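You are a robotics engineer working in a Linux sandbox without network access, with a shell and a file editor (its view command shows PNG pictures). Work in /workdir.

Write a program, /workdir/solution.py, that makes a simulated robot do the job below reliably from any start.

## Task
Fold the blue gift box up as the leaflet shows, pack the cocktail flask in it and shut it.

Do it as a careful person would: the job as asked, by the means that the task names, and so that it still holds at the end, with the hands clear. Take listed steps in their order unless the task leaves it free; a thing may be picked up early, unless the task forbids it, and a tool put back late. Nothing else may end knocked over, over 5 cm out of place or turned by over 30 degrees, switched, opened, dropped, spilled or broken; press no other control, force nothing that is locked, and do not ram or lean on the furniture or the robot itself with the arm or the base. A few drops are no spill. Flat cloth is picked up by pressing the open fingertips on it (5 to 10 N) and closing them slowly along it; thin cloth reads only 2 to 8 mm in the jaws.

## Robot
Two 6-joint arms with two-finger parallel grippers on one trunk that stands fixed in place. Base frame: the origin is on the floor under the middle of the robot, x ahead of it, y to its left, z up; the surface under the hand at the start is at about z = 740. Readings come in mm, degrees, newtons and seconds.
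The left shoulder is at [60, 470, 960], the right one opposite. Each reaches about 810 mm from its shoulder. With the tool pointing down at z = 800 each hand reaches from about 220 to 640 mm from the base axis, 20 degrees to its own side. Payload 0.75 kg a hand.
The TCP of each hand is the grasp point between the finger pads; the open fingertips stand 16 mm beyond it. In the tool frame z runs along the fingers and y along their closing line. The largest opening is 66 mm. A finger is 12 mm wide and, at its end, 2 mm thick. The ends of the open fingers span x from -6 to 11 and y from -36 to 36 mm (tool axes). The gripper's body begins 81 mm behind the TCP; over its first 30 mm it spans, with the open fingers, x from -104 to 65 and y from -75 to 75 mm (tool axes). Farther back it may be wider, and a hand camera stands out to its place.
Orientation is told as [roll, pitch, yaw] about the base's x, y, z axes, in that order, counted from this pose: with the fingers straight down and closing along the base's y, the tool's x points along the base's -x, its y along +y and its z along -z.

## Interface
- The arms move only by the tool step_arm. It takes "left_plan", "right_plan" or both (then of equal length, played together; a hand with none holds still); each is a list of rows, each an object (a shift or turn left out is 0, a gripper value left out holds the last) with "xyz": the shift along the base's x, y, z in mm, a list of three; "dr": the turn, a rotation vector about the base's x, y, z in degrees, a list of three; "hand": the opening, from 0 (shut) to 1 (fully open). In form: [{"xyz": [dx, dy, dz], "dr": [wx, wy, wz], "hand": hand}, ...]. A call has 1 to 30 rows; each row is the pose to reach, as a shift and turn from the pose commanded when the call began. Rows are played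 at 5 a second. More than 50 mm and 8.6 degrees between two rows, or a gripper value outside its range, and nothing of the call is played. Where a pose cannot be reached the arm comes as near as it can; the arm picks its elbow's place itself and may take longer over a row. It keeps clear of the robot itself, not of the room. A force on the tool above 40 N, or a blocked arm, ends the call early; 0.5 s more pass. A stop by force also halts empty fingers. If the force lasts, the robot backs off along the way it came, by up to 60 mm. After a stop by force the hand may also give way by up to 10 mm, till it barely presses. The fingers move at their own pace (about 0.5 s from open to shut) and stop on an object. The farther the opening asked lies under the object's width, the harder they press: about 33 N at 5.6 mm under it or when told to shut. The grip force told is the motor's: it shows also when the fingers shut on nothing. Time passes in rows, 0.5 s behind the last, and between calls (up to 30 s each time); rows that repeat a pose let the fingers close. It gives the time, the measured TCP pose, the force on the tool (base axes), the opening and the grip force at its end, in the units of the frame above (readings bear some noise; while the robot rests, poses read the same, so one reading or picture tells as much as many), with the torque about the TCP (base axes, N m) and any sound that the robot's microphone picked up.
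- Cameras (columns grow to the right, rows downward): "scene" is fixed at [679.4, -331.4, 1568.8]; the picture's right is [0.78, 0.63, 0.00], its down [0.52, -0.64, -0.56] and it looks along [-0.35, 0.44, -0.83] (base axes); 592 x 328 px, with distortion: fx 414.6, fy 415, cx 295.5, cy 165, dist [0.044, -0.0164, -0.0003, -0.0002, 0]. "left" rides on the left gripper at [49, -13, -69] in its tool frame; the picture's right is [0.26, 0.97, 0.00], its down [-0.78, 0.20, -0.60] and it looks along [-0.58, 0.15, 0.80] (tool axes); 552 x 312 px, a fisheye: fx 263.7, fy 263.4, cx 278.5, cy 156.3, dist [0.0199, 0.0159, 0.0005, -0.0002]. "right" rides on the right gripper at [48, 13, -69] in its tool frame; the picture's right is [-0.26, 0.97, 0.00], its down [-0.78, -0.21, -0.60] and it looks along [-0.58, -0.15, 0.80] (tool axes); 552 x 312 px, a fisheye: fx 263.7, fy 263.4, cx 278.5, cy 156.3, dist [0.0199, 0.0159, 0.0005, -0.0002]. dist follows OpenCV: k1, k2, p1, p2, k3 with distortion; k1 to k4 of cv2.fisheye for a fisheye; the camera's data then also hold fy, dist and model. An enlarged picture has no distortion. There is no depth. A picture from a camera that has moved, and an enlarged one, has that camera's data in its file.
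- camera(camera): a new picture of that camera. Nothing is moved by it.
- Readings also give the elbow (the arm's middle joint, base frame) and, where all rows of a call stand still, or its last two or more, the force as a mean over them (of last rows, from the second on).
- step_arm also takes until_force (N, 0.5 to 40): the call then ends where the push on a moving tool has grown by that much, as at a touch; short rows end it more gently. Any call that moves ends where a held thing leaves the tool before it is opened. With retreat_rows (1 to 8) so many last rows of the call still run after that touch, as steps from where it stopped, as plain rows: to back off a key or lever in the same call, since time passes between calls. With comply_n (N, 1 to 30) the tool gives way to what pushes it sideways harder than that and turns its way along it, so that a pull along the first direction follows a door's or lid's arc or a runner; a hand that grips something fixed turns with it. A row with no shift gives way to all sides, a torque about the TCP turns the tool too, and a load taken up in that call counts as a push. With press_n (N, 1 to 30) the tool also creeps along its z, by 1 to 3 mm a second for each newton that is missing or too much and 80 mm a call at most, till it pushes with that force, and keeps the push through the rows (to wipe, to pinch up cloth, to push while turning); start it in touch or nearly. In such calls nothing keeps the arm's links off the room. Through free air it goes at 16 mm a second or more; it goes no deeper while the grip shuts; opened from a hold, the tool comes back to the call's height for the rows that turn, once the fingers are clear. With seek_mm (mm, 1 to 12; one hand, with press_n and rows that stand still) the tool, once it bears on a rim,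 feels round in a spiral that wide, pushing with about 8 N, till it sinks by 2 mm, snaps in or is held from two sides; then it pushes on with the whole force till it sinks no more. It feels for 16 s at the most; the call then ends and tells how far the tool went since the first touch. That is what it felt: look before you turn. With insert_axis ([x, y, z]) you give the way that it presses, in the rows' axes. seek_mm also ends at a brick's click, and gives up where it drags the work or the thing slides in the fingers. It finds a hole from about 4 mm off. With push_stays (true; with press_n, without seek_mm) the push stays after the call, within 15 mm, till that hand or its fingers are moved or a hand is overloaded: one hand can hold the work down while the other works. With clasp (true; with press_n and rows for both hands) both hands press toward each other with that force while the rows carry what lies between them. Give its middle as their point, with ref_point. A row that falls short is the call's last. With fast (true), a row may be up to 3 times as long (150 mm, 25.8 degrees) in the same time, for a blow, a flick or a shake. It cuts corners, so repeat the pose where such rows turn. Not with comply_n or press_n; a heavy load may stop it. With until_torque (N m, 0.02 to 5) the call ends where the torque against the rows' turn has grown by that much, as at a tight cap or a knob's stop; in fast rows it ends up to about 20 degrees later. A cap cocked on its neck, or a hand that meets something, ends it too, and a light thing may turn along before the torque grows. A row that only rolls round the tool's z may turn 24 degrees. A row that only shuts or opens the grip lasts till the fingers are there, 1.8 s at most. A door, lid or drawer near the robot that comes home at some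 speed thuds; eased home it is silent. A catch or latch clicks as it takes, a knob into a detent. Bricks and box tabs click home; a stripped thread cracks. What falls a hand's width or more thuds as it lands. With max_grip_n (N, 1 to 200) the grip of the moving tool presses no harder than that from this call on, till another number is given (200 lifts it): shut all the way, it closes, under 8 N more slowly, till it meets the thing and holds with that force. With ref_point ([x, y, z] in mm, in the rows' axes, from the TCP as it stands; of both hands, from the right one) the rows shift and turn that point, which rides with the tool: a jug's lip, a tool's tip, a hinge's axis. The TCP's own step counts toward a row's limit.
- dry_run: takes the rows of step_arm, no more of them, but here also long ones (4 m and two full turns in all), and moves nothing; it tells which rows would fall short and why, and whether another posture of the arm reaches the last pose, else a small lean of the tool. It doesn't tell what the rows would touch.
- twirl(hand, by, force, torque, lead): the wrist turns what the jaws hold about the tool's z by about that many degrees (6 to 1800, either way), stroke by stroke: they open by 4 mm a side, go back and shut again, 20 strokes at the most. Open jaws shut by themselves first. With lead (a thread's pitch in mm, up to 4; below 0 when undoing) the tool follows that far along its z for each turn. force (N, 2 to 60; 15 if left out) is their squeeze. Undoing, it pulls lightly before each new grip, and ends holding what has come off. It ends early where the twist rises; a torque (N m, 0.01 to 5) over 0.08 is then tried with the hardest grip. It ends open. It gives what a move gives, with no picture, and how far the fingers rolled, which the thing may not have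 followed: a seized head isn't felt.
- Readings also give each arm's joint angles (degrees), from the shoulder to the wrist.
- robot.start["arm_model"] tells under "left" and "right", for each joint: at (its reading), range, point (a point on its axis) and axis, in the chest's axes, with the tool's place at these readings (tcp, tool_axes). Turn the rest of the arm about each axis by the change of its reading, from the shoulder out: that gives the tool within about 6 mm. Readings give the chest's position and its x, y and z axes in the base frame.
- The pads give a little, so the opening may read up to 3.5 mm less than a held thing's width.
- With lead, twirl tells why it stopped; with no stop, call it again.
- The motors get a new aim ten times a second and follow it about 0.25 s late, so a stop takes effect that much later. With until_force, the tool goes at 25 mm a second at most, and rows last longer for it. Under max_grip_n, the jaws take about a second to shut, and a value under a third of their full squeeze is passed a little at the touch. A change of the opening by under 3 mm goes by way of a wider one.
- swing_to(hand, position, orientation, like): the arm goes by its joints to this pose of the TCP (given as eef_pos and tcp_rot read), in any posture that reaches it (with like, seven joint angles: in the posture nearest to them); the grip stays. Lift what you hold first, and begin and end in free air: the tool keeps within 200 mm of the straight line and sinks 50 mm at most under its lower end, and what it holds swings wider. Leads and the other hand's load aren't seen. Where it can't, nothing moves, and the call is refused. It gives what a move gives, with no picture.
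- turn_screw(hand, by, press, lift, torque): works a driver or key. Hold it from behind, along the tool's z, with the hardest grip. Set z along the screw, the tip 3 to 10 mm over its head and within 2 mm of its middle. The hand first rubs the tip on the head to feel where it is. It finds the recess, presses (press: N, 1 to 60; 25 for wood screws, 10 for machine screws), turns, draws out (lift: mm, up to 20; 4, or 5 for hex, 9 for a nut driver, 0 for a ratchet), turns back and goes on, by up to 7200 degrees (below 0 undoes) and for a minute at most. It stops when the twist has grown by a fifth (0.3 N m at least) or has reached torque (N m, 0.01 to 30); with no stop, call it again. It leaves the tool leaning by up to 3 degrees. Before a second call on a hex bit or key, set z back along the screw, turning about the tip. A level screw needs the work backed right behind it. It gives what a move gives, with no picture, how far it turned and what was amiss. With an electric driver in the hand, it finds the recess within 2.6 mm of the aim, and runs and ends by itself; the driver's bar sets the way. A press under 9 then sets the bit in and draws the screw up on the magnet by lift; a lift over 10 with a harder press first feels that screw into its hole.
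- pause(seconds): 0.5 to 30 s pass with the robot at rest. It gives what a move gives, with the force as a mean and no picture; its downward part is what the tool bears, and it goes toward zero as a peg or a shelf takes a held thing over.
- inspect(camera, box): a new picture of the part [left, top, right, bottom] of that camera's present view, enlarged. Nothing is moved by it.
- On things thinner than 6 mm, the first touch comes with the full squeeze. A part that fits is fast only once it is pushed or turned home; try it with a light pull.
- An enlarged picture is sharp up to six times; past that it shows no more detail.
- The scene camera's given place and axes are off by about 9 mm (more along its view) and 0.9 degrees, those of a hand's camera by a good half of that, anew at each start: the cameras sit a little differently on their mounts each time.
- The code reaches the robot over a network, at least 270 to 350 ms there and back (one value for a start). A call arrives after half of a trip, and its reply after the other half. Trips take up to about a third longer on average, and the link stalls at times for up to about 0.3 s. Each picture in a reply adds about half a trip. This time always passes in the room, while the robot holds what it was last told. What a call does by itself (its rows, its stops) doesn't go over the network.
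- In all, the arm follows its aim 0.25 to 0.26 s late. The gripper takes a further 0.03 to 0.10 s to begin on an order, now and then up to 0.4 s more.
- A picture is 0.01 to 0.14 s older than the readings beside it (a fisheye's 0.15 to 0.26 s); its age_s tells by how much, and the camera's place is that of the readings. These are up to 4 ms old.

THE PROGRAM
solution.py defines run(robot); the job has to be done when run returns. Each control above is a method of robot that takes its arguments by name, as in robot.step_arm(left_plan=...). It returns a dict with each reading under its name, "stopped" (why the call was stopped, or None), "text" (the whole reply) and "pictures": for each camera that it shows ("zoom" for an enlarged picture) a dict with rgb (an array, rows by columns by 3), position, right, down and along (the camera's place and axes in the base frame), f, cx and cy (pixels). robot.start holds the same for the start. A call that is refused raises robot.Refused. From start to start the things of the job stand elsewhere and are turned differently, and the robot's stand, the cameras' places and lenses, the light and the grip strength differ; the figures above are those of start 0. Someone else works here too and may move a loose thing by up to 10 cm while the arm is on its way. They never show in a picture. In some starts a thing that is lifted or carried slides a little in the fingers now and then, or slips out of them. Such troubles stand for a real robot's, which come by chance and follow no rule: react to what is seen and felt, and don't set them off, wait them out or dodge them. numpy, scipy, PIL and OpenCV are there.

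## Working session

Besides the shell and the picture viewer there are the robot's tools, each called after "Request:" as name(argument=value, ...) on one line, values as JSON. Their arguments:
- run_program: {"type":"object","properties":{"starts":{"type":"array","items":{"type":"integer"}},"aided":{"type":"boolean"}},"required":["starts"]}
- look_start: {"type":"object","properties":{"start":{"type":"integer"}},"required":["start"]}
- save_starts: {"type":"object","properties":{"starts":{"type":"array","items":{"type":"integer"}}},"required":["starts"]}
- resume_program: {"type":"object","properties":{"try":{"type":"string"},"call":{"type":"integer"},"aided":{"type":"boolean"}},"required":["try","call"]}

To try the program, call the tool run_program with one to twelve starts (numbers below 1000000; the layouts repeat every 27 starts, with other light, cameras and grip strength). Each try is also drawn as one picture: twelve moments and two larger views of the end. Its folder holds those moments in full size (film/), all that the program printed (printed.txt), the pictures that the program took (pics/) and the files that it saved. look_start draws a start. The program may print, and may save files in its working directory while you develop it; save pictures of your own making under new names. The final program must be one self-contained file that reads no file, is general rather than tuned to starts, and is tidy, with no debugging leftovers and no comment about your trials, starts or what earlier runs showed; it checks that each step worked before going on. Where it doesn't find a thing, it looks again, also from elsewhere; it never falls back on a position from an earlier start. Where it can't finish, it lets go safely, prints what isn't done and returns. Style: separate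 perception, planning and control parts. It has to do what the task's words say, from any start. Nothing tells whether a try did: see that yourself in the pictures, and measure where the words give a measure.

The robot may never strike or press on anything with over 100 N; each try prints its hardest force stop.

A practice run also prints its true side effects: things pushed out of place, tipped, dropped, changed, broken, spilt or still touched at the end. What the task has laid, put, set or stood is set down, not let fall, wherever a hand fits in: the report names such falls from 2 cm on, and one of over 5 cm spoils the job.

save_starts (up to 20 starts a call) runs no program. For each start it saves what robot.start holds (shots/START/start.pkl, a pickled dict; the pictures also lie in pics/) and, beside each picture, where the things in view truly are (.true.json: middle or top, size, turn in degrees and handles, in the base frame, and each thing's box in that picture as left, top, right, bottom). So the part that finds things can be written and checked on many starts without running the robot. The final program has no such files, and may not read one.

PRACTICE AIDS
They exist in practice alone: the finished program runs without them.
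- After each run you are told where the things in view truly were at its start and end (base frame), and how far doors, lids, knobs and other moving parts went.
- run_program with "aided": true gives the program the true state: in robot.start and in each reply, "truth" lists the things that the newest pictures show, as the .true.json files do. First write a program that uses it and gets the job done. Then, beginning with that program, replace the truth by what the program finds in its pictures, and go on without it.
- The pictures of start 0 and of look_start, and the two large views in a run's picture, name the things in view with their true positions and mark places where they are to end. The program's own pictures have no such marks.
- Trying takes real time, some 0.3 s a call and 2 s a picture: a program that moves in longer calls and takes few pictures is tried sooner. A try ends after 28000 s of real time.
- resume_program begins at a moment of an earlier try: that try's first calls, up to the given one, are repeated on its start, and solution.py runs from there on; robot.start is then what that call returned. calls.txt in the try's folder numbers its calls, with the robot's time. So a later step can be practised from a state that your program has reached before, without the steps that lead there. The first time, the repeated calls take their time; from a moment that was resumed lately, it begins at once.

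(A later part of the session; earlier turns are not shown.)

```bash
cd /workdir; ls; ls src runs | tail -70; head -80 runs/053_start9/printed.txt
```

```text
__pycache__
dev.py
devtools.py
kin0.py
lib0.py
mock.py
pics
runs
shots
solution.py
src
start0
tmp
vis0.py
runs:
003_start1
004_start18
004_start23
005_start23
006_start15
007_start25
008_start21
008_start25
008_start9
009_start25
010_start25
011_start25
012_start25
013_start25
014_start25
015_start25
016_start25
017_start25
018_start25
019_start25
020_start25
021_start25
022_start25
023_start25
024_start25
025_start25
026_start25
027_start25
028_start25
029_start25
030_start9
031_start9
032_start9
033_start9
034_start9
035_start9
036_start9
037_start9
038_start9
039_start9
040_start9
041_start9
042_start9
043_start9
044_start9
045_start9
046_start9
047_start9
048_start9
049_start9
050_start9
051_start9
052_start9
053_start9

src:
a_geom.py
b1_box.py
b2_space.py
c_ctrl.py
e_job.py
stance (-25, -35, 90) [-99.  -6. -15.   3.   3. -20. -99. -99. -99. -99.  -3.  -1.   4.  -3.  -3. -99. -99. -99.]  bw=86 lbe=-34 lfe=26 rbe=-37 box 427 93 741 h-15 t0 
near [-104.4  113.3   33.6] e[-3.7 -4.9  0.3] 1.7 F[-4.  1.  4.] g45.1 
near [-98.7 112.2  28.6] e[-2.1 -0.8 -0.1] 0.6 F[-4.  1.  4.] g45.1 
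in [-89.9 103.6  19.7] e[-0.7 -0.3  0.4] 0.5 F[-3.  2.  3.] g45.1 
gripped [-87.9 101.4  18.1] e[-2.3  4.8  2.8] 0.9 F[-19.  12.  24.] g2.2 lfe=46 box 427 92 741 h-15 t0 
raised [-56.5 106.5  40.1] e[2.9 4.  5.7] 0.9 F[-7.  4. 10.] g2.0 fw=69 lfe=13 box 428 92 741 h-15 t0 
over [-25.8 104.2  34. ] e[5.4 3.4 5.9] 1.7 F[-4.  2. 16.] g2.2 fw=141 lfe=-27 rfe=-6 box 438 92 742 h-9 t0 
press room 13  
on [-27.3 -56.6  26.9] e[-0.9 -1.4 -3. ] 0.3 F[ -5. -11.   9.] g0.0 fw=143 rfe=-13 box 440 93 741 h-7 t0 
flat [-26.9 -56.   25.5] e[-4.1 -0.5  0.7] 0.6 F[ -7. -14.  24.] g0.0 fw=144 lfe=-26 rfe=-17 
flat [-35.3 -52.5  23.3] e[0. 0. 0.] 0.0 F[ 2.  6. -3.] g0.0 lfe=-24 rfe=-22 box 447 92 742 h-5 t0 stopped in row 6 (right hand): the force on the tool passed its limit at 40 N (the readings are from after the stop); the commanded pose is now the measured one
held [-25.  103.4  31.2] e[-0.4 -0.9  0.4] 0.3 F[ 5. -3.  1.] g2.8 fw=145 lfe=-27 rfe=-24 box 448 92 744 h-4 t1 
eased [-62.3 -48.6  32.2] e[2.2 1.5 1. ] 1.1 F[ 7. 10. -7.] g0.0 fw=130 lfe=-17 rfe=-11 box 464 99 741 h6 t0 
back [-39.5 106.7  39.7] e[1.9 2.6 4.6] 0.8 F[ 7. -3. -7.] g2.0 bw=87 fw=107 liw=2 low=2 lwt=3 lfe=0 box 475 111 759 h15 t7 
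off  fw=86 low=0 box 477 113 741 h17 t0 
== front t=264.9
slid [ -0.  190.6   3.2] e[ 4.  12.2 -0.8] 3.5 F[-5.  8. 17.] g65.2 box 430 102 742 h2 t0 
insisted [ -0.2 189.    3.2] e[ 1.   6.8 -2.2] 1.2 F[ 5. -1. -1.] g66.1 box 419 86 742 h0 t0 
eased [ -0.3 188.8   3.5] e[-0.7 -0.7  0.3] 0.2 F[ 2. -1.  2.] g65.8 
moved  box 419 86 741 h0 t0 
slid [ -2.4 184.7   3.3] e[-5.8 -6.3 -0.7] 0.4 F[ 5. -6.  3.] g66.1 box 410 90 741 h-2 t0 
insisted [ -1.4 186.6   3.3] e[-6.8 -4.4 -2.1] 0.8 F[ 5. -5.  1.] g66.1 box 412 97 742 h-3 t0 
eased [ -1.6 186.7   3.3] e[-0.1  0.2  0. ] 0.1 F[ 8. -3.  1.] g65.8 box 412 97 742 h-4 t0 
moved  box 412 97 741 h-3 t0 
down -13.3 [-19.6 165.9   1.6] e[0.3 0.9 0.3] 0.4 F[ 1. -2. 24.] g66.1 box 412 97 742 h-3 t0 
shut -13.0 8 [-19.7 163.    1.8] e[ 0.2 -1.4  0.4] 0.4 F[ 1. -2. 26.] g59.9 
tilt 3 -13.0 [-19.3 162.9   4.2] e[ 0.7  0.2 -0.3] 0.3 F[-6.  4. 30.] g59.9 liw=3 lwt=4 
tilt 10 -12.4 [-19.2 163.    8. ] e[ 0.7  0.5 -0.2] 0.2 F[-7.  6. 31.] g59.4 liw=7 lwt=7 
tilt 18 -12.5 [-18.9 161.6  12.1] e[ 1.1  0.5 -0. ] 0.7 F[-6.  7. 29.] g58.8 liw=12 lwt=12 
tilt 28 -12.6 [-18.8 159.4  16.6] e[ 1.   0.5 -0. ] 1.2 F[-7.  7. 30.] g58.0 liw=21 lwt=14 
tilt 40 -12.3 [-18.5 155.1  21.6] e[ 1.4 -0.1  0.1] 1.3 F[-5.  7. 28.] g54.9 bw=86 liw=45 lwt=6 
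tilt 55 -6.8 [-17.6 154.   24.5] e[ 2.3  4.8 -0.8] 2.2 F[-4. 10. 28.] g49.0 liw=61 
let go  liw=28 box 412 92 742 h-3 t0 
== pinch t=326.6
stance (-25, -25, 150) [ -8. -12.  -8.  -5. -99.  -5. -99. -99.]  
ear [3. 3.]  fw=78 box 411 93 741 h-3 t0 
near [-75.3 118.9  15.2] e[ 1.9 -1.  -1.8] 0.3 F[-4.  3.  3.] g0.0 
half [-24.7  99.5  17.3] e[-0.1 -1.9  0.3] 0.3 F[-6.  3.  4.] g0.0 lfe=70 rbe=-36 
in [-24.7  68.8  16.9] e[ 5.2  7.5 -0.1] 0.7 F[ 9.  2. -4.] g0.0 fw=77 lfe=123 liw=29 
held [-24.9  68.5  17.1] e[5.  7.2 0.1] 0.7 F[2. 4. 1.] g0.0 
off [-22.4 145.4  50.5] e[-0.3  0.7  1.8] 0.4 F[ 7. -2. -7.] g0.0 fw=76 lfe=71 liw=28 
ear [ 3. -0.]  
near [ 98.9 114.   16.5] e[-0.2 -0.1 -0.5] 0.3 F[-6.  2.  5.] g0.0 
half [18.7 99.2 15.5] e[-3.7 -2.  -1.5] 0.5 F[ 8. -1. -8.] g0.0 bw=93 lbe=74 
in [28.4 60.9 17.4] e[ 0.7 -0.4  0.4] 0.2 F[-7.  3.  4.] g0.0 bw=87 lbe=136 
held [29.3 59.9 18.6] e[ 1.5 -1.4  1.6] 0.2 F[-3.  2.  1.] g0.0 bw=86 lbe=138 
off [ 16.8 142.3  50.6] e[-0.5  0.  -0.2] 0.2 F[ 6. -2. -6.] g0.0 lbe=80 
== lefts t=380.3
side [-1. -2.  5.]  
near [-14.5 186.1  34.7] e[ 0.5 -0.5 -2.3] 0.3 F[-5. -0.  5.] g65.8 
under [-16.3 148.9  34.5] e[-1.3 -0.7  0.5] 0.3 F[-4.  2.  4.] g65.8 
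half [-12.5 109.6  94.6] e[ 2.6 -0.6  2.9] 0.5 F[ 1.  2. -7.] g65.8 liw=43 low=41 lwt=7 
up [-13.2  36.8  97.4] e[ 1.7 -1.3  2.1] 0.5 F[-4.  5.  4.] g65.5 bw=84 fw=75 lbe=90 lfe=90 liw=51 low=90 lwt=10 
wait [-13.   36.6  97.4] e[ 1.8 -1.5  2.1] 0.5 F[ 0.  0. -0.] g65.8 
loose [-15.6 126.4  85. ] e[-0.6 -0.   0.8] 0.2 F[ 1. -1.  4.] g65.8 lbe=81 lfe=73 liw=29 low=48 
behind [-15.3 161.5  37.3] e[-0.3 -0.5  0.9] 0.5 F[-5.  2.  4.] g17.6 
up again [-14.   88.2  63.1] e[ 0.7 -0.7  2.3] 0.4 F[-6.  5.  3.] g17.4 lbe=90 lfe=90 liw=35 low=90 lwt=6 
bend [-14.1  81.2  57.2] e[ 0.8 -0.9 -0.1] 0.5 F[-5.  6.  9.] g17.6 lbe=104 lfe=95 liw=54 low=92 lwt=25 
bend [-14.3  80.8  56. ] e[ 0.5 -0.6  2.1] 0.6 F[1. 1. 3.] g17.9 lbe=101 lfe=94 liw=55 low=91 lwt=36 
bend [-15.1  80.8  48.4] e[-0.3 -1.2 -1.7] 0.7 F[-1.  3.  9.] g18.5 lbe=89 liw=63 low=89 lwt=64 
bend [-16.4  80.9  40.7] e[-1.7 -0.1 -4.2] 0.8 F[-2.  3.  5.] g18.5 fw=76 lfe=89 liw=94 low=88 lwt=56 
down [-17.4  81.2  33.8] e[-2.6  0.3 -2.6] 0.8 F[-6.  4. 11.] g15.7 liw=108 low=89 lwt=53 
down [-17.4  82.1  31.5] e[-2.4 -2.3 -0.5] 0.5 F[-4.  2. 13.] g13.4 fw=77 liw=115 low=90 
down [-15.7  82.6  23.9] e[-0.8 -1.8  1.9] 0.5 F[-1. -1. 18.] g12.9 lbe=90 lfe=90 liw=116 lwt=55 
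squeezed [-16.4  84.1  19.5] e[-1.5 -1.2 -2.5] 0.3 F[ 5. -6. -1.] g8.1 fw=78 liw=122 lwt=57 
off [-35.8  85.2  79.1] e[ 1.8 -0.1  1.5] 0.4 F[ 5. -6. -5.] g26.0 lbe=81 lfe=77 liw=68 low=51 lwt=32 
== side t=418.0
```

```bash
cd /workdir; cat src/a_geom.py src/b1_box.py src/b2_space.py src/c_ctrl.py
```

```text
from functools import lru_cache
from itertools import product

import numpy as np
import cv2
from scipy.ndimage import map_coordinates
from scipy.optimize import least_squares
from scipy.spatial.distance import cdist
from scipy.spatial.transform import Rotation

# ----------------------------------------------------------------------------
# Geometry and kinematics (mm; angles in degrees unless they are joint angles)
# ----------------------------------------------------------------------------
HANDS = ("left", "right")
SIDE = {"left": 1, "right": -1}
OTHER = {"left": "right", "right": "left"}
TABLE_Z = 740.0
UP = np.array([0.0, 0.0, 1.0])
TIP = 16.0
MAX_GAP = 66.0
TOOL_DOWN = np.diag([-1.0, 1.0, -1.0])
FLANGE = np.array([[0.0, 0, 1], [0, 1, 0], [-1, 0, 0]])
JOINT_MIN = np.radians([-175, -104, 2, -175, -105, -175])
JOINT_MAX = np.radians([175, 70, 178, 175, 126, 175])
SAFE_MIN = np.radians([-165, -95, 24, -160, -98, -166])
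SAFE_MAX = np.radians([165, 66, 165, 160, 120, 166])
STRAIGHT_WRIST = np.radians(12)
UPPER_ARM, FOREARM, HAND_LENGTH = (59.55, 0.0, 300.0), 300.0, 199.8 + TIP


def vec(*values):
    return np.array(values, float)


def unit(v):
    v = np.asarray(v, float)
    return v / (np.linalg.norm(v) + 1e-12)


def sind(a):
    return np.sin(np.radians(a))


def cosd(a):
    return np.cos(np.radians(a))


def wrap(a):
    return (a + 180.0) % 360.0 - 180.0


def turn(rotvec):
    return cv2.Rodrigues(np.radians(np.asarray(rotvec, float)))[0]


def turn_of(matrix):
    return Rotation.from_matrix(matrix).as_rotvec(degrees=True)


def rot_x(a):
    c, s = np.cos(a), np.sin(a)
    return np.array([[1, 0, 0], [0, c, -s], [0, s, c]])


def rot_y(a):
    c, s = np.cos(a), np.sin(a)
    return np.array([[c, 0, s], [0, 1, 0], [-s, 0, c]])


def rot_z(a):
    c, s = np.cos(a), np.sin(a)
    return np.array([[c, -s, 0], [s, c, 0], [0, 0, 1]])


def from_rpy(rpy):
    return Rotation.from_euler("xyz", rpy, degrees=True).as_matrix() @ TOOL_DOWN


def to_rpy(axes):
    return Rotation.from_matrix(axes @ TOOL_DOWN).as_euler("xyz", degrees=True)


def tool_axes(z, x=None, y=None):
    """Tool axes with the fingers along z and the x or y axis near the given one."""
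    z = unit(z)
    x = unit(np.cross(y, z)) if x is None else unit(x - z * (z @ x))
    return np.stack([x, np.cross(z, x), z], 1)


def shoulder_of(hand):
    return vec(60.0, 470.0 * SIDE[hand], 960.0)


def chain(hand, q):
    """Elbow, wrist, fingertip, tool axes and the six joint axes."""
    waist = rot_z(q[0])
    upper = waist @ rot_y(q[1])
    fore = upper @ rot_y(q[2] - np.pi / 2)
    pitched = fore @ rot_x(q[3]) @ rot_y(q[4])
    axes = pitched @ rot_x(q[5]) @ FLANGE
    elbow = shoulder_of(hand) + upper @ UPPER_ARM
    wrist = elbow + FOREARM * fore[:, 0]
    joints = np.array([waist[:, 2], upper[:, 1], fore[:, 1], fore[:, 0], pitched[:, 1], pitched[:, 0]])
    return elbow, wrist, wrist + HAND_LENGTH * axes[:, 2], axes, joints


def forward(hand, q):
    """Pose of the point midway between the fingertips."""
    return chain(hand, q)[2:4]


def jacobian(hand, q):
    elbow, wrist, tip, _, joints = chain(hand, q)
    origins = np.array([shoulder_of(hand)] * 2 + [elbow] + [wrist] * 3)
    return np.vstack([np.cross(joints, tip - origins).T, joints.T])


def inverse(hand, tip, axes, near):
    """Joint angles (elbow up) for a fingertip pose, nearest to `near`; None if out of reach."""
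    d = tip - HAND_LENGTH * axes[:, 2] - shoulder_of(hand)
    upper, span = np.linalg.norm(UPPER_ARM), np.linalg.norm(d)
    if not 60.0 < span < upper + FOREARM - 0.5:
        return None
    kink = np.arctan2(UPPER_ARM[0], UPPER_ARM[2])
    q0 = np.arctan2(d[1], d[0])
    q1 = (np.arctan2(np.hypot(d[0], d[1]), d[2]) - kink
          - np.arccos((upper ** 2 + span ** 2 - FOREARM ** 2) / (2 * upper * span)))
    q2 = np.pi + kink - np.arccos((upper ** 2 + FOREARM ** 2 - span ** 2) / (2 * upper * FOREARM))
    m = (rot_z(q0) @ rot_y(q1 + q2 - np.pi / 2)).T @ axes @ FLANGE.T
    options = []
    for s in (1, -1):
        q = vec(q0, q1, q2, np.arctan2(s * m[1, 0], -s * m[2, 0]),
                s * np.arccos(np.clip(m[0, 0], -1, 1)), np.arctan2(s * m[0, 1], s * m[0, 2]))
        options.append(near + (q - near + np.pi) % (2 * np.pi) - np.pi)
    return min(options, key=lambda q: np.abs(q - near).sum())


class Frame:
    """A frame lying on the table: x, y and heading."""

    def __init__(self, x, y, heading):
        self.origin = vec(x, y, TABLE_Z)
        self.heading = float(heading)
        self.axes = rot_z(np.radians(heading))

    def __call__(self, *p):
        return self.origin + self.dir(*p)

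    def dir(self, *p):
        return (np.asarray(p[0], float) if len(p) == 1 else vec(*p)) @ self.axes.T

    def local(self, p):
        return (np.asarray(p) - self.origin) @ self.axes

    def params(self):
        return vec(self.origin[0], self.origin[1], self.heading)


# ----------------------------------------------------------------------------
# The box: panels in the box frame (X towards the lid, Y to the left, z up)
# ----------------------------------------------------------------------------
CARD = 3.0


class Panel:
    """A flat panel, hinged to its parent along the line through `hinge` across `outward`."""

    def __init__(self, parent, hinge, outward, length, outline):
        self.parent, self.length = parent, length
        self.hinge, self.outward = vec(*hinge, CARD / 2), vec(*outward, 0)
        self.outline = np.array(outline, float)
        (x0, y0), (x1, y1) = self.outline.min(0), self.outline.max(0)
        grid = np.array([(x, y) for x in np.linspace(x0, x1, int((x1 - x0) / 12) + 2)
                         for y in np.linspace(y0, y1, int((y1 - y0) / 12) + 2)])
        inside = [cv2.pointPolygonTest(self.outline.astype("f4"), tuple(p), True) > -1 for p in grid]
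        flat = np.vstack([grid[inside], self.outline])
        self.points = np.c_[flat, np.full(len(flat), CARD / 2)]


def mirrored(half):
    return half + [(x, -y) for x, y in half[::-1] if y]


def make_panels():
    panels = {
        "base": Panel(None, (0, 0), (1, 0), 0, mirrored([(51.5, 88.3), (-51.5, 88.3)])),
        "front wall": Panel("base", (-51.5, 0), (-1, 0), 50.5, mirrored(
            [(-51.5, 85), (-102, 85), (-102, 10.7), (-96.5, 9.2), (-92.7, 5.3), (-91.3, 0)])),
        "back wall": Panel("base", (51.5, 0), (1, 0), 51, mirrored([(51.5, 85), (102.6, 85)])),
        "lid": Panel("back wall", (102.6, 0), (1, 0), 99.4, mirrored([(102.6, 77.3), (202, 77.3)])),
        "tuck flap": Panel("lid", (202, 0), (1, 0), 44.7, mirrored(
            [(202, 72), (226, 72), (234, 70.7), (240.5, 66.5), (245, 60), (246.7, 52)])),
    }
    ear = [(55, 85), (55, 127.5), (59, 131.5), (84.5, 131.5), (99, 107), (100.5, 85)]
    wing = [(104.8, 77.3), (106, 84), (110, 91), (116, 98.5), (124.5, 105.5), (147.5, 118.5), (181, 118.5),
            (195.5, 77.3)]
    for side, s in SIDE.items():
        def add(name, parent, x, y, length, outline):
            panels[side + " " + name] = Panel(parent, (x, s * y), (0, s), length, [(a, s * b) for a, b in outline])

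        add("front ear", "front wall", -72, 85, 46.5, [(-x, y) for x, y in ear])
        add("back ear", "back wall", 72, 85, 46.5, ear)
        add("lid wing", "lid", 164, 77.3, 41.2, wing)
        add("outer wall", "base", 0, 88.3, 51.2, [(53, 88.3), (53, 139.5), (-53, 139.5), (-53, 88.3)])
        add("wall top", side + " outer wall", 0, 139.5, 6.6,
            [(48.7, 139.5), (48.4, 146.1), (-48.4, 146.1), (-48.7, 139.5)])
        add("inner wall", side + " wall top", 0, 146.1, 47.9,
            [(48.4, 146.1), (45.5, 194), (10, 194), (8.5, 196.5), (-8.5, 196.5), (-10, 194), (-45.5, 194),
             (-48.4, 146.1)])
    return panels


PANELS = make_panels()


class Box:
    """Where the box lies and how far each crease is folded (degrees)."""

    def __init__(self, frame, angles=None):
        self.frame = frame
        self.angles = dict.fromkeys(PANELS, 0.0)
        self.angles.update(angles or {})

    def changed(self, angles=None, frame=None):
        return Box(frame or self.frame, {**self.angles, **(angles or {})})

    def placement(self, name):
        """Rotation and shift that take a panel from the flat blank to where it is."""
        panel = PANELS[name]
        if panel.parent is None:
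            return self.frame.axes, self.frame.origin
        axes, origin = self.placement(panel.parent)
        fold = turn(self.angles[name] * vec(panel.outward[1], -panel.outward[0], 0))
        return axes @ fold, origin + axes @ (panel.hinge - fold @ panel.hinge)

    def place(self, name, points):
        axes, origin = self.placement(name)
        return np.asarray(points, float) @ axes.T + origin

    def points(self, names=PANELS):
        return np.vstack([self.place(name, PANELS[name].points) for name in names])


# ----------------------------------------------------------------------------
# Free space: the shape of the arms and what they must keep clear of
# ----------------------------------------------------------------------------
HAND_BLOCKS = [((-20, -76, -118), (30, 76, -94)), ((38, -24, -112), (66, 24, -84)),
               ((-115, -26, -160), (-62, 26, -116)), ((-70, -30, -150), (30, 30, -116)),
               ((-28, -34, -235), (28, 34, -118))]
ROBOT_BLOCKS = [((-400, -700, 855), (182, 700, 915)), ((-400, -150, 0), (120, 150, 855))]
ARM_RADIUS = 34.0
BENT_WRIST = np.radians(25)


def hand_blocks(gap):
    """The hand as blocks in its tool axes, from the point between the fingertips."""
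    blocks = list(HAND_BLOCKS)
    for near, far in ((0, 8), (8, 18), (18, 30), (30, 46), (46, 66), (66, 94)):
        inner, outer = gap / 2 + 0.08 * near, gap / 2 + min(2 + 0.42 * far, 26)
        width = min(5.5 + 0.32 * far, 28)
        blocks += [((-width, inner, -far), (width, outer, -near)), ((-width, -outer, -far), (width, -inner, -near))]
    return np.array(blocks, float)


@lru_cache(None)
def hand_points(gap):
    points = []
    for low, high in hand_blocks(gap):
        lines = [np.linspace(a, b, int((b - a) / 30) + 2) for a, b in zip(low, high)]
        points.append(np.stack(np.meshgrid(*lines), -1).reshape(-1, 3))
    return np.vstack(points)


def block_distance(points, blocks):
    blocks = np.asarray(blocks, float)
    beyond = np.maximum(blocks[:, 0] - points[:, None], points[:, None] - blocks[:, 1])
    return float((np.linalg.norm(np.maximum(beyond, 0), axis=2) + np.minimum(beyond.max(2), 0)).min())


class Shape:
    """The room that an arm takes up at true joint angles q."""

    def __init__(self, hand, q, gap):
        elbow, wrist, self.tip, self.axes, _ = chain(hand, q)
        self.gap = 6 * int(round(gap / 6))
        self.spine = np.linspace(wrist, elbow, 9)
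        self.points = self.tip + hand_points(self.gap) @ self.axes.T

    def distance(self, points, limit=60.0):
        """Distance to a cloud of points, up to `limit`."""
        if not len(points):
            return limit
        limit = min(limit, cdist(points, self.spine).min() - ARM_RADIUS)
        local = (points - self.tip) @ self.axes
        near = local[np.all(np.abs(local - (-25, 0, -118)) < vec(90, 76, 118) + max(limit, 0), axis=1)]
        return min(limit, block_distance(near, hand_blocks(self.gap))) if len(near) else limit

    def distance_to_arm(self, other):
        return min(self.distance(other.points), other.distance(self.points),
                   cdist(self.spine, other.spine).min() - 2 * ARM_RADIUS)

    def distance_to_robot(self):
        return min(block_distance(self.points, ROBOT_BLOCKS), block_distance(self.spine, ROBOT_BLOCKS) - ARM_RADIUS)

    def height(self):
        return self.points[:, 2].min() - TABLE_Z


def posture(hand, tip, axes, bend=1):
    """True joint angles for a pose, the wrist bent down (1) or up (-1), well within all limits; or None."""
    q = inverse(hand, tip, axes, vec(0, 0, 1.5, 0, 1.2, 0))
    if q is None:
        return None
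    if q[4] * bend < 0:
        q[3:] = q[3] + np.pi, -q[4], q[5] + np.pi
    q[[3, 5]] = (q[[3, 5]] + np.pi) % (2 * np.pi) - np.pi
    return q if joint_room(q) > 0 else None


def joint_room(q):
    """Degrees to the nearest joint limit or to the straight wrist."""
    return np.degrees(min((q - SAFE_MIN).min(), (SAFE_MAX - q).min(), abs(q[4]) - STRAIGHT_WRIST))


def joint_line(hand, start, end, step=38.0, swivel=7.0):
    """Joint angles from start (left out) to end, a row of the robot apart."""
    if start[4] * end[4] < 0 and np.abs(end - start)[[0, 1, 2, 3, 5]].max() > 1e-9:
        before, after = (start + (end - start) * start[4] / (start[4] - end[4]) for _ in range(2))
        before[4], after[4] = np.sign(start[4]) * BENT_WRIST, np.sign(end[4]) * BENT_WRIST
        return joint_line(hand, start, before) + joint_line(hand, before, after) + joint_line(hand, after, end)
    poses = [forward(hand, q) for q in np.linspace(start, end, 7)]
    pace = max(max(np.linalg.norm(b[0] - a[0]) / step, np.linalg.norm(turn_of(b[1] @ a[1].T)) / swivel)
               for a, b in zip(poses, poses[1:]))
    count = max(6 * pace, np.degrees(np.abs(end - start).max()) / 12)
    return list(np.linspace(start, end, int(count) + 2)[1:])


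def plan_route(hand, start, end, gap, other, things):
    """A way in joint space that keeps clear of the other arm, the robot, the table and the things."""
    def room(q):
        shape = Shape(hand, q, gap)
        return vec(shape.height(), shape.distance_to_robot(), shape.distance_to_arm(other), shape.distance(things))

    def shifted(q, shift):
        tip, axes = forward(hand, q)
        found = posture(hand, tip + shift, axes, np.sign(q[4]))
        return q if found is None or np.abs(found - q).max() > 1.2 else found

    wanted = vec(30, 15, 30, 22)
    ends = [(forward(hand, q)[0], np.minimum(room(q) - 2.0, wanted)) for q in (start, end)]

    def clear(q):
        tip = forward(hand, q)[0]
        least = np.min([need + 0.1 * max(np.linalg.norm(tip - at) - 30, 0) for at, need in ends] + [wanted], 0)
        return np.all(room(q) >= least)

    homeward = unit((shoulder_of(hand) - forward(hand, end)[0]) * (0, 1, 0))
    routes = [[]] + [[shifted(start, a * UP + b * homeward), shifted(end, a * UP + b * homeward)]
                     for a, b in ((35, 0), (70, 0), (40, 70), (120, 40), (70, 140), (190, 100))]
    rng = np.random.default_rng(0)
    for _ in range(120):
        vias = [shifted(q, rng.uniform((-60, -90, 0), (90, 90, 200)) + 50 * homeward) for q in (start, end)]
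        middle = (vias[0] + vias[1]) / 2 + rng.normal(0, 0.25, 6) - vec(0, 0.2, 0, 0, 0, 0)
        middle[4] = np.sign(end[4]) * max(middle[4] * np.sign(end[4]), 1.2 * BENT_WRIST)
        routes.append([vias[0], np.clip(middle, SAFE_MIN, SAFE_MAX), vias[1]])
    for vias in routes:
        stops = [start] + vias + [end]
        line = [q for a, b in zip(stops, stops[1:]) for q in joint_line(hand, a, b)]
        if all(clear(q) for q in line[::3] + line[1::3] + line[2::3]):
            return line
    return None


# ----------------------------------------------------------------------------
# Control: arms that follow true fingertip poses in spite of offsets and friction
# ----------------------------------------------------------------------------
FRICTION = np.radians([0.16, 0.78, 0.39, 0.18, 0.18, 0.2])
STIFFNESS = 1000.0 * vec(90, 240, 250, 25, 70, 12)
SAG = np.radians([0.0, -2.25, -1.65, -9.0, -4.0, 0.0]) / 1000.0
ROWS_PER_CALL = 30


class Trouble(Exception):
    """A step did not work."""


class Way:
    """A waypoint: true fingertip pose, finger gap (mm) and the force (N) to push with.

    The force acts at the point `at`. With `rest` the command no longer leads the joints' friction."""

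    def __init__(self, tip=None, axes=None, gap=None, push=(0, 0, 0), at=None, rest=False, rows=1):
        self.tip, self.axes, self.gap, self.rest, self.rows = tip, axes, gap, rest, rows
        self.push = np.r_[push, np.zeros(3) if at is None else np.cross(at - tip, push)]


def rows_between(hand, first, second):
    """How many rows the robot needs from one set of joint angles to another."""
    (a, a_axes), (b, b_axes) = forward(hand, first), forward(hand, second)
    return 1 + int(max(np.linalg.norm(b - a) / 46.0, np.linalg.norm(turn_of(b_axes @ a_axes.T)) / 8.3))


class Arm:
    def __init__(self, hand):
        self.hand = hand
        self.offset = np.zeros(6)
        self.bias = np.zeros(6)
        self.slip = np.zeros(6)
        self.push = np.zeros(6)
        self.q = self.gap = self.command = self.goal = self.q_goal = self.q_command = self.seat = None
        self.sure = False

    def read(self, reply):
        q = np.radians(np.delete(reply[self.hand + "_joint angles"], 2))
        q[[0, 3, 5]] *= -SIDE[self.hand]
        axes = from_rpy(reply[self.hand + "_tcp_rot"])
        self.read_pose = np.asarray(reply[self.hand + "_eef_pos"]) + TIP * axes[:, 2], axes
        tip, model_axes = forward(self.hand, q)
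        weight = vec(1, 1, 1, 60, 60, 60)
        error = np.r_[self.read_pose[0] - TIP * axes[:, 2] - tip + TIP * model_axes[:, 2],
                      np.radians(turn_of(axes @ model_axes.T))] * weight
        jac = jacobian(self.hand, q) * weight[:, None]
        self.q = q + np.linalg.solve(jac.T @ jac + 60.0 ** 2 * np.eye(6), jac.T @ error)
        self.gap = reply[self.hand + "_finger_gap"]
        self.force = np.asarray(reply[self.hand + "_ft_force"])

    @property
    def pose(self):
        return forward(self.hand, self.q + self.offset)

    @property
    def tip(self):
        return self.pose[0]

    @property
    def shape(self):
        return Shape(self.hand, self.q + self.offset, self.gap)

    def restart(self, command=None):
        """Forget the goal, after the robot has set the commanded pose itself."""
        self.sure = command is not None
        self.command = command or self.read_pose
        self.q_command = inverse(self.hand, *self.command, self.q)
        self.goal, self.q_goal = self.pose, self.q.copy()
        self.push = np.zeros(6)
        self.slip = np.clip((self.q_command - self.q - self.sag(self.q)) / FRICTION, -1, 1)

    def sag(self, q):
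        jac = jacobian(self.hand, q)
        centre = -125.0 * forward(self.hand, q)[1][:, 2]
        return -SAG * (jac[2] + np.cross(jac[3:].T, centre)[:, 2]) + self.bias

    def joints_for(self, tip, axes, near):
        q = inverse(self.hand, tip, axes, near + self.offset)
        if q is None or np.any(q - self.offset < JOINT_MIN) or np.any(q - self.offset > JOINT_MAX):
            raise Trouble("the %s arm cannot reach %s" % (self.hand, np.round(tip)))
        return q - self.offset

    def commands(self, rows, free):
        """Joint commands for rows of (tip, axes, gap, push), led by friction, sag and load."""
        out, last, slip = [], self.q if free else self.q_goal, self.slip
        for tip, axes, gap, push, lead, joints in rows:
            q = self.joints_for(tip, axes, last) if joints is None else joints - self.offset
            load = jacobian(self.hand, q).T @ push / STIFFNESS
            slip = lead * np.clip(slip + (q - last) / (0.08 * FRICTION), -1, 1)
            out.append((q + self.sag(q) + load + slip * FRICTION, q, slip, gap))
            last = q
        return out

    def learn(self, q_before):
        """Update the joint bias from a move through free air."""
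        lead = self.q_command - self.q - self.sag(self.q)
        moved = (self.q - q_before) * self.slip > np.radians(0.12)
        rest = lead - np.clip(lead, -FRICTION, FRICTION)
        self.bias += np.where(moved, 0.6 * (lead - self.slip * FRICTION), 0.8 * rest)

    def load(self):
        """Joint torques (N mm) beyond friction that the arm exerts."""
        lead = self.q_command - self.q - self.sag(self.q)
        return (lead - np.clip(lead, -FRICTION, FRICTION)) * STIFFNESS


class Rig:
    """Both arms and the link to the robot."""

    def __init__(self, robot):
        self.robot = robot
        self.arms = {hand: Arm(hand) for hand in HANDS}
        self.sounds = []
        self.take(robot.start)
        for arm in self.arms.values():
            arm.restart()

    def take(self, reply):
        self.reply = reply
        if "left_eef_pos" in reply:
            for arm in self.arms.values():
                arm.read(reply)
        return reply

    def call(self, name, **arguments):
        return self.take(getattr(self.robot, name)(**arguments))

    def swing(self, hand, joints):
        """Go by the joints, through free air, to true joint angles; this also fixes the commanded pose."""
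        arm = self.arms[hand]
        q = joints - arm.offset
        command = forward(hand, q + arm.sag(q))
        angles = np.degrees(q)
        angles[[0, 3, 5]] *= -SIDE[hand]
        self.call("swing_to", hand=hand, position=(command[0] - TIP * command[1][:, 2]).tolist(),
                  orientation=to_rpy(command[1]).tolist(), like=np.insert(angles, 2, 0.0).tolist())
        arm.restart(None if self.reply["stopped"] else command)

    def rows_for(self, paths, step, swivel):
        rows = {hand: [] for hand in paths}
        state = {hand: (*self.arms[hand].goal, None, self.arms[hand].push) for hand in paths}
        for i in range(max(len(path) for path in paths.values())):
            legs, count = {}, 1
            for hand, path in paths.items():
                way, (tip, axes, gap, push) = path[min(i, len(path) - 1)], state[hand]
                state[hand] = (tip if way.tip is None else np.asarray(way.tip, float),
                               axes if way.axes is None else way.axes, way.gap, way.push)
                shift, spin = state[hand][0] - tip, turn_of(state[hand][1] @ axes.T)
                legs[hand] = tip, axes, push, shift, spin, not way.rest
                count = max(count, way.rows if i < len(path) else 1, int(np.ceil(np.linalg.norm(shift) / step - 0.01)),
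                            int(np.ceil(np.linalg.norm(spin) / swivel - 0.01)))
            for hand, (tip, axes, push, shift, spin, lead) in legs.items():
                for f in np.arange(1, count + 1) / count:
                    rows[hand].append((tip + f * shift, turn(f * spin) @ axes, state[hand][2],
                                       push + f * (state[hand][3] - push), lead, None))
        return rows

    def move(self, paths, step=25.0, swivel=5.0, free=(), **options):
        """Run both hands' waypoints together. `free` names the hands that touch nothing."""
        paths = {h: p if isinstance(p, list) else [p] for h, p in paths.items()}
        return self.play(self.rows_for(paths, step, swivel), free, **options)

    def play(self, rows, free, **options):
        """Send rows to the robot; False if it stopped on the way."""
        arms = [self.arms[hand] for hand in rows]
        commands = [arm.commands(rows[arm.hand], arm.hand in free) for arm in arms]
        steps, last = [], [arm.q_command for arm in arms]
        for row in zip(*commands):
            count = max(rows_between(arm.hand, q, c[0]) for arm, q, c in zip(arms, last, row))
            steps += [[(q + (c[0] - q) * k / count, c[3]) for q, c in zip(last, row)] for k in range(1, count + 1)]
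            last = [c[0] for c in row]
        before = [c[-2][1] if len(c) > 1 else arm.q for arm, c in zip(arms, commands)]
        for first in range(0, len(steps), ROWS_PER_CALL):
            part = steps[first:first + ROWS_PER_CALL]
            plans = {arm.hand + "_plan": [self.row(arm, *step[i]) for step in part] for i, arm in enumerate(arms)}
            reply = self.call("step_arm", **plans, **options)
            if reply["stopped"] or "out of reach" in reply["text"]:
                for arm in arms:
                    arm.restart()
                return False
            for arm, (q, _) in zip(arms, part[-1]):
                arm.q_command, arm.command = q, forward(arm.hand, q)
        for arm, path, q_before in zip(arms, commands, before):
            arm.goal, arm.push = rows[arm.hand][-1][:2], rows[arm.hand][-1][3]
            arm.q_goal, arm.slip = path[-1][1:3]
            if arm.hand in free and arm.sure:
                arm.learn(q_before)
        return True

    def insist(self, hand, tip, axes, push=(0, 0, 0), times=2, most=8.0):
        """Aim beyond a pose by as much as the soft joints fall short of it."""
        arm = self.arms[hand]
        for _ in range(times):
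            miss, twist = tip - arm.tip, turn_of(axes @ arm.pose[1].T)
            aim = arm.goal[0] + miss * min(1, most / (np.linalg.norm(miss) + 1e-6))
            self.move({hand: Way(aim, turn(twist) @ arm.goal[1], push=push, rows=2)})

    def travel(self, hand, way, things, bend=1, **options):
        """Go to a waypoint through free air, round the things and the other arm."""
        arm = self.arms[hand]
        if not arm.sure:
            self.swing(hand, arm.q + arm.offset)
        end = posture(hand, way.tip, way.axes, bend)
        gap = arm.gap if way.gap is None else way.gap
        line = None if end is None else plan_route(hand, arm.q_goal + arm.offset, end, gap,
                                                   self.arms[OTHER[hand]].shape, things)
        if line is None:
            raise Trouble("no free way for the %s arm to %s" % (hand, np.round(way.tip)))
        if line[-1][4] * arm.q[4] < 0:
            straight = [i for i, q in enumerate(line) if abs(abs(q[4]) - BENT_WRIST) < 1e-6]
            self.follow(hand, line[:straight[0] + 1], None, **options)
            self.swing(hand, line[straight[-1]])
            line = line[straight[-1]:]
        self.follow(hand, line, way.gap, **options)

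    def follow(self, hand, line, gap, **options):
        rows = [(*forward(hand, q), gap if 3 * i >= len(line) - 1 else None, np.zeros(6), True, q)
                for i, q in enumerate(line)]
        if not self.play({hand: rows}, [hand], **options):
            raise Trouble("the %s arm was stopped on its way" % hand)

    @staticmethod
    def row(arm, q, gap):
        tip, axes = forward(arm.hand, q)
        shift = tip - TIP * axes[:, 2] - arm.command[0] + TIP * arm.command[1][:, 2]
        row = {"xyz": shift.tolist(), "dr": turn_of(axes @ arm.command[1].T).tolist()}
        if gap is not None:
            row["hand"] = float(np.clip(gap / MAX_GAP, 0, 1))
        return row
```

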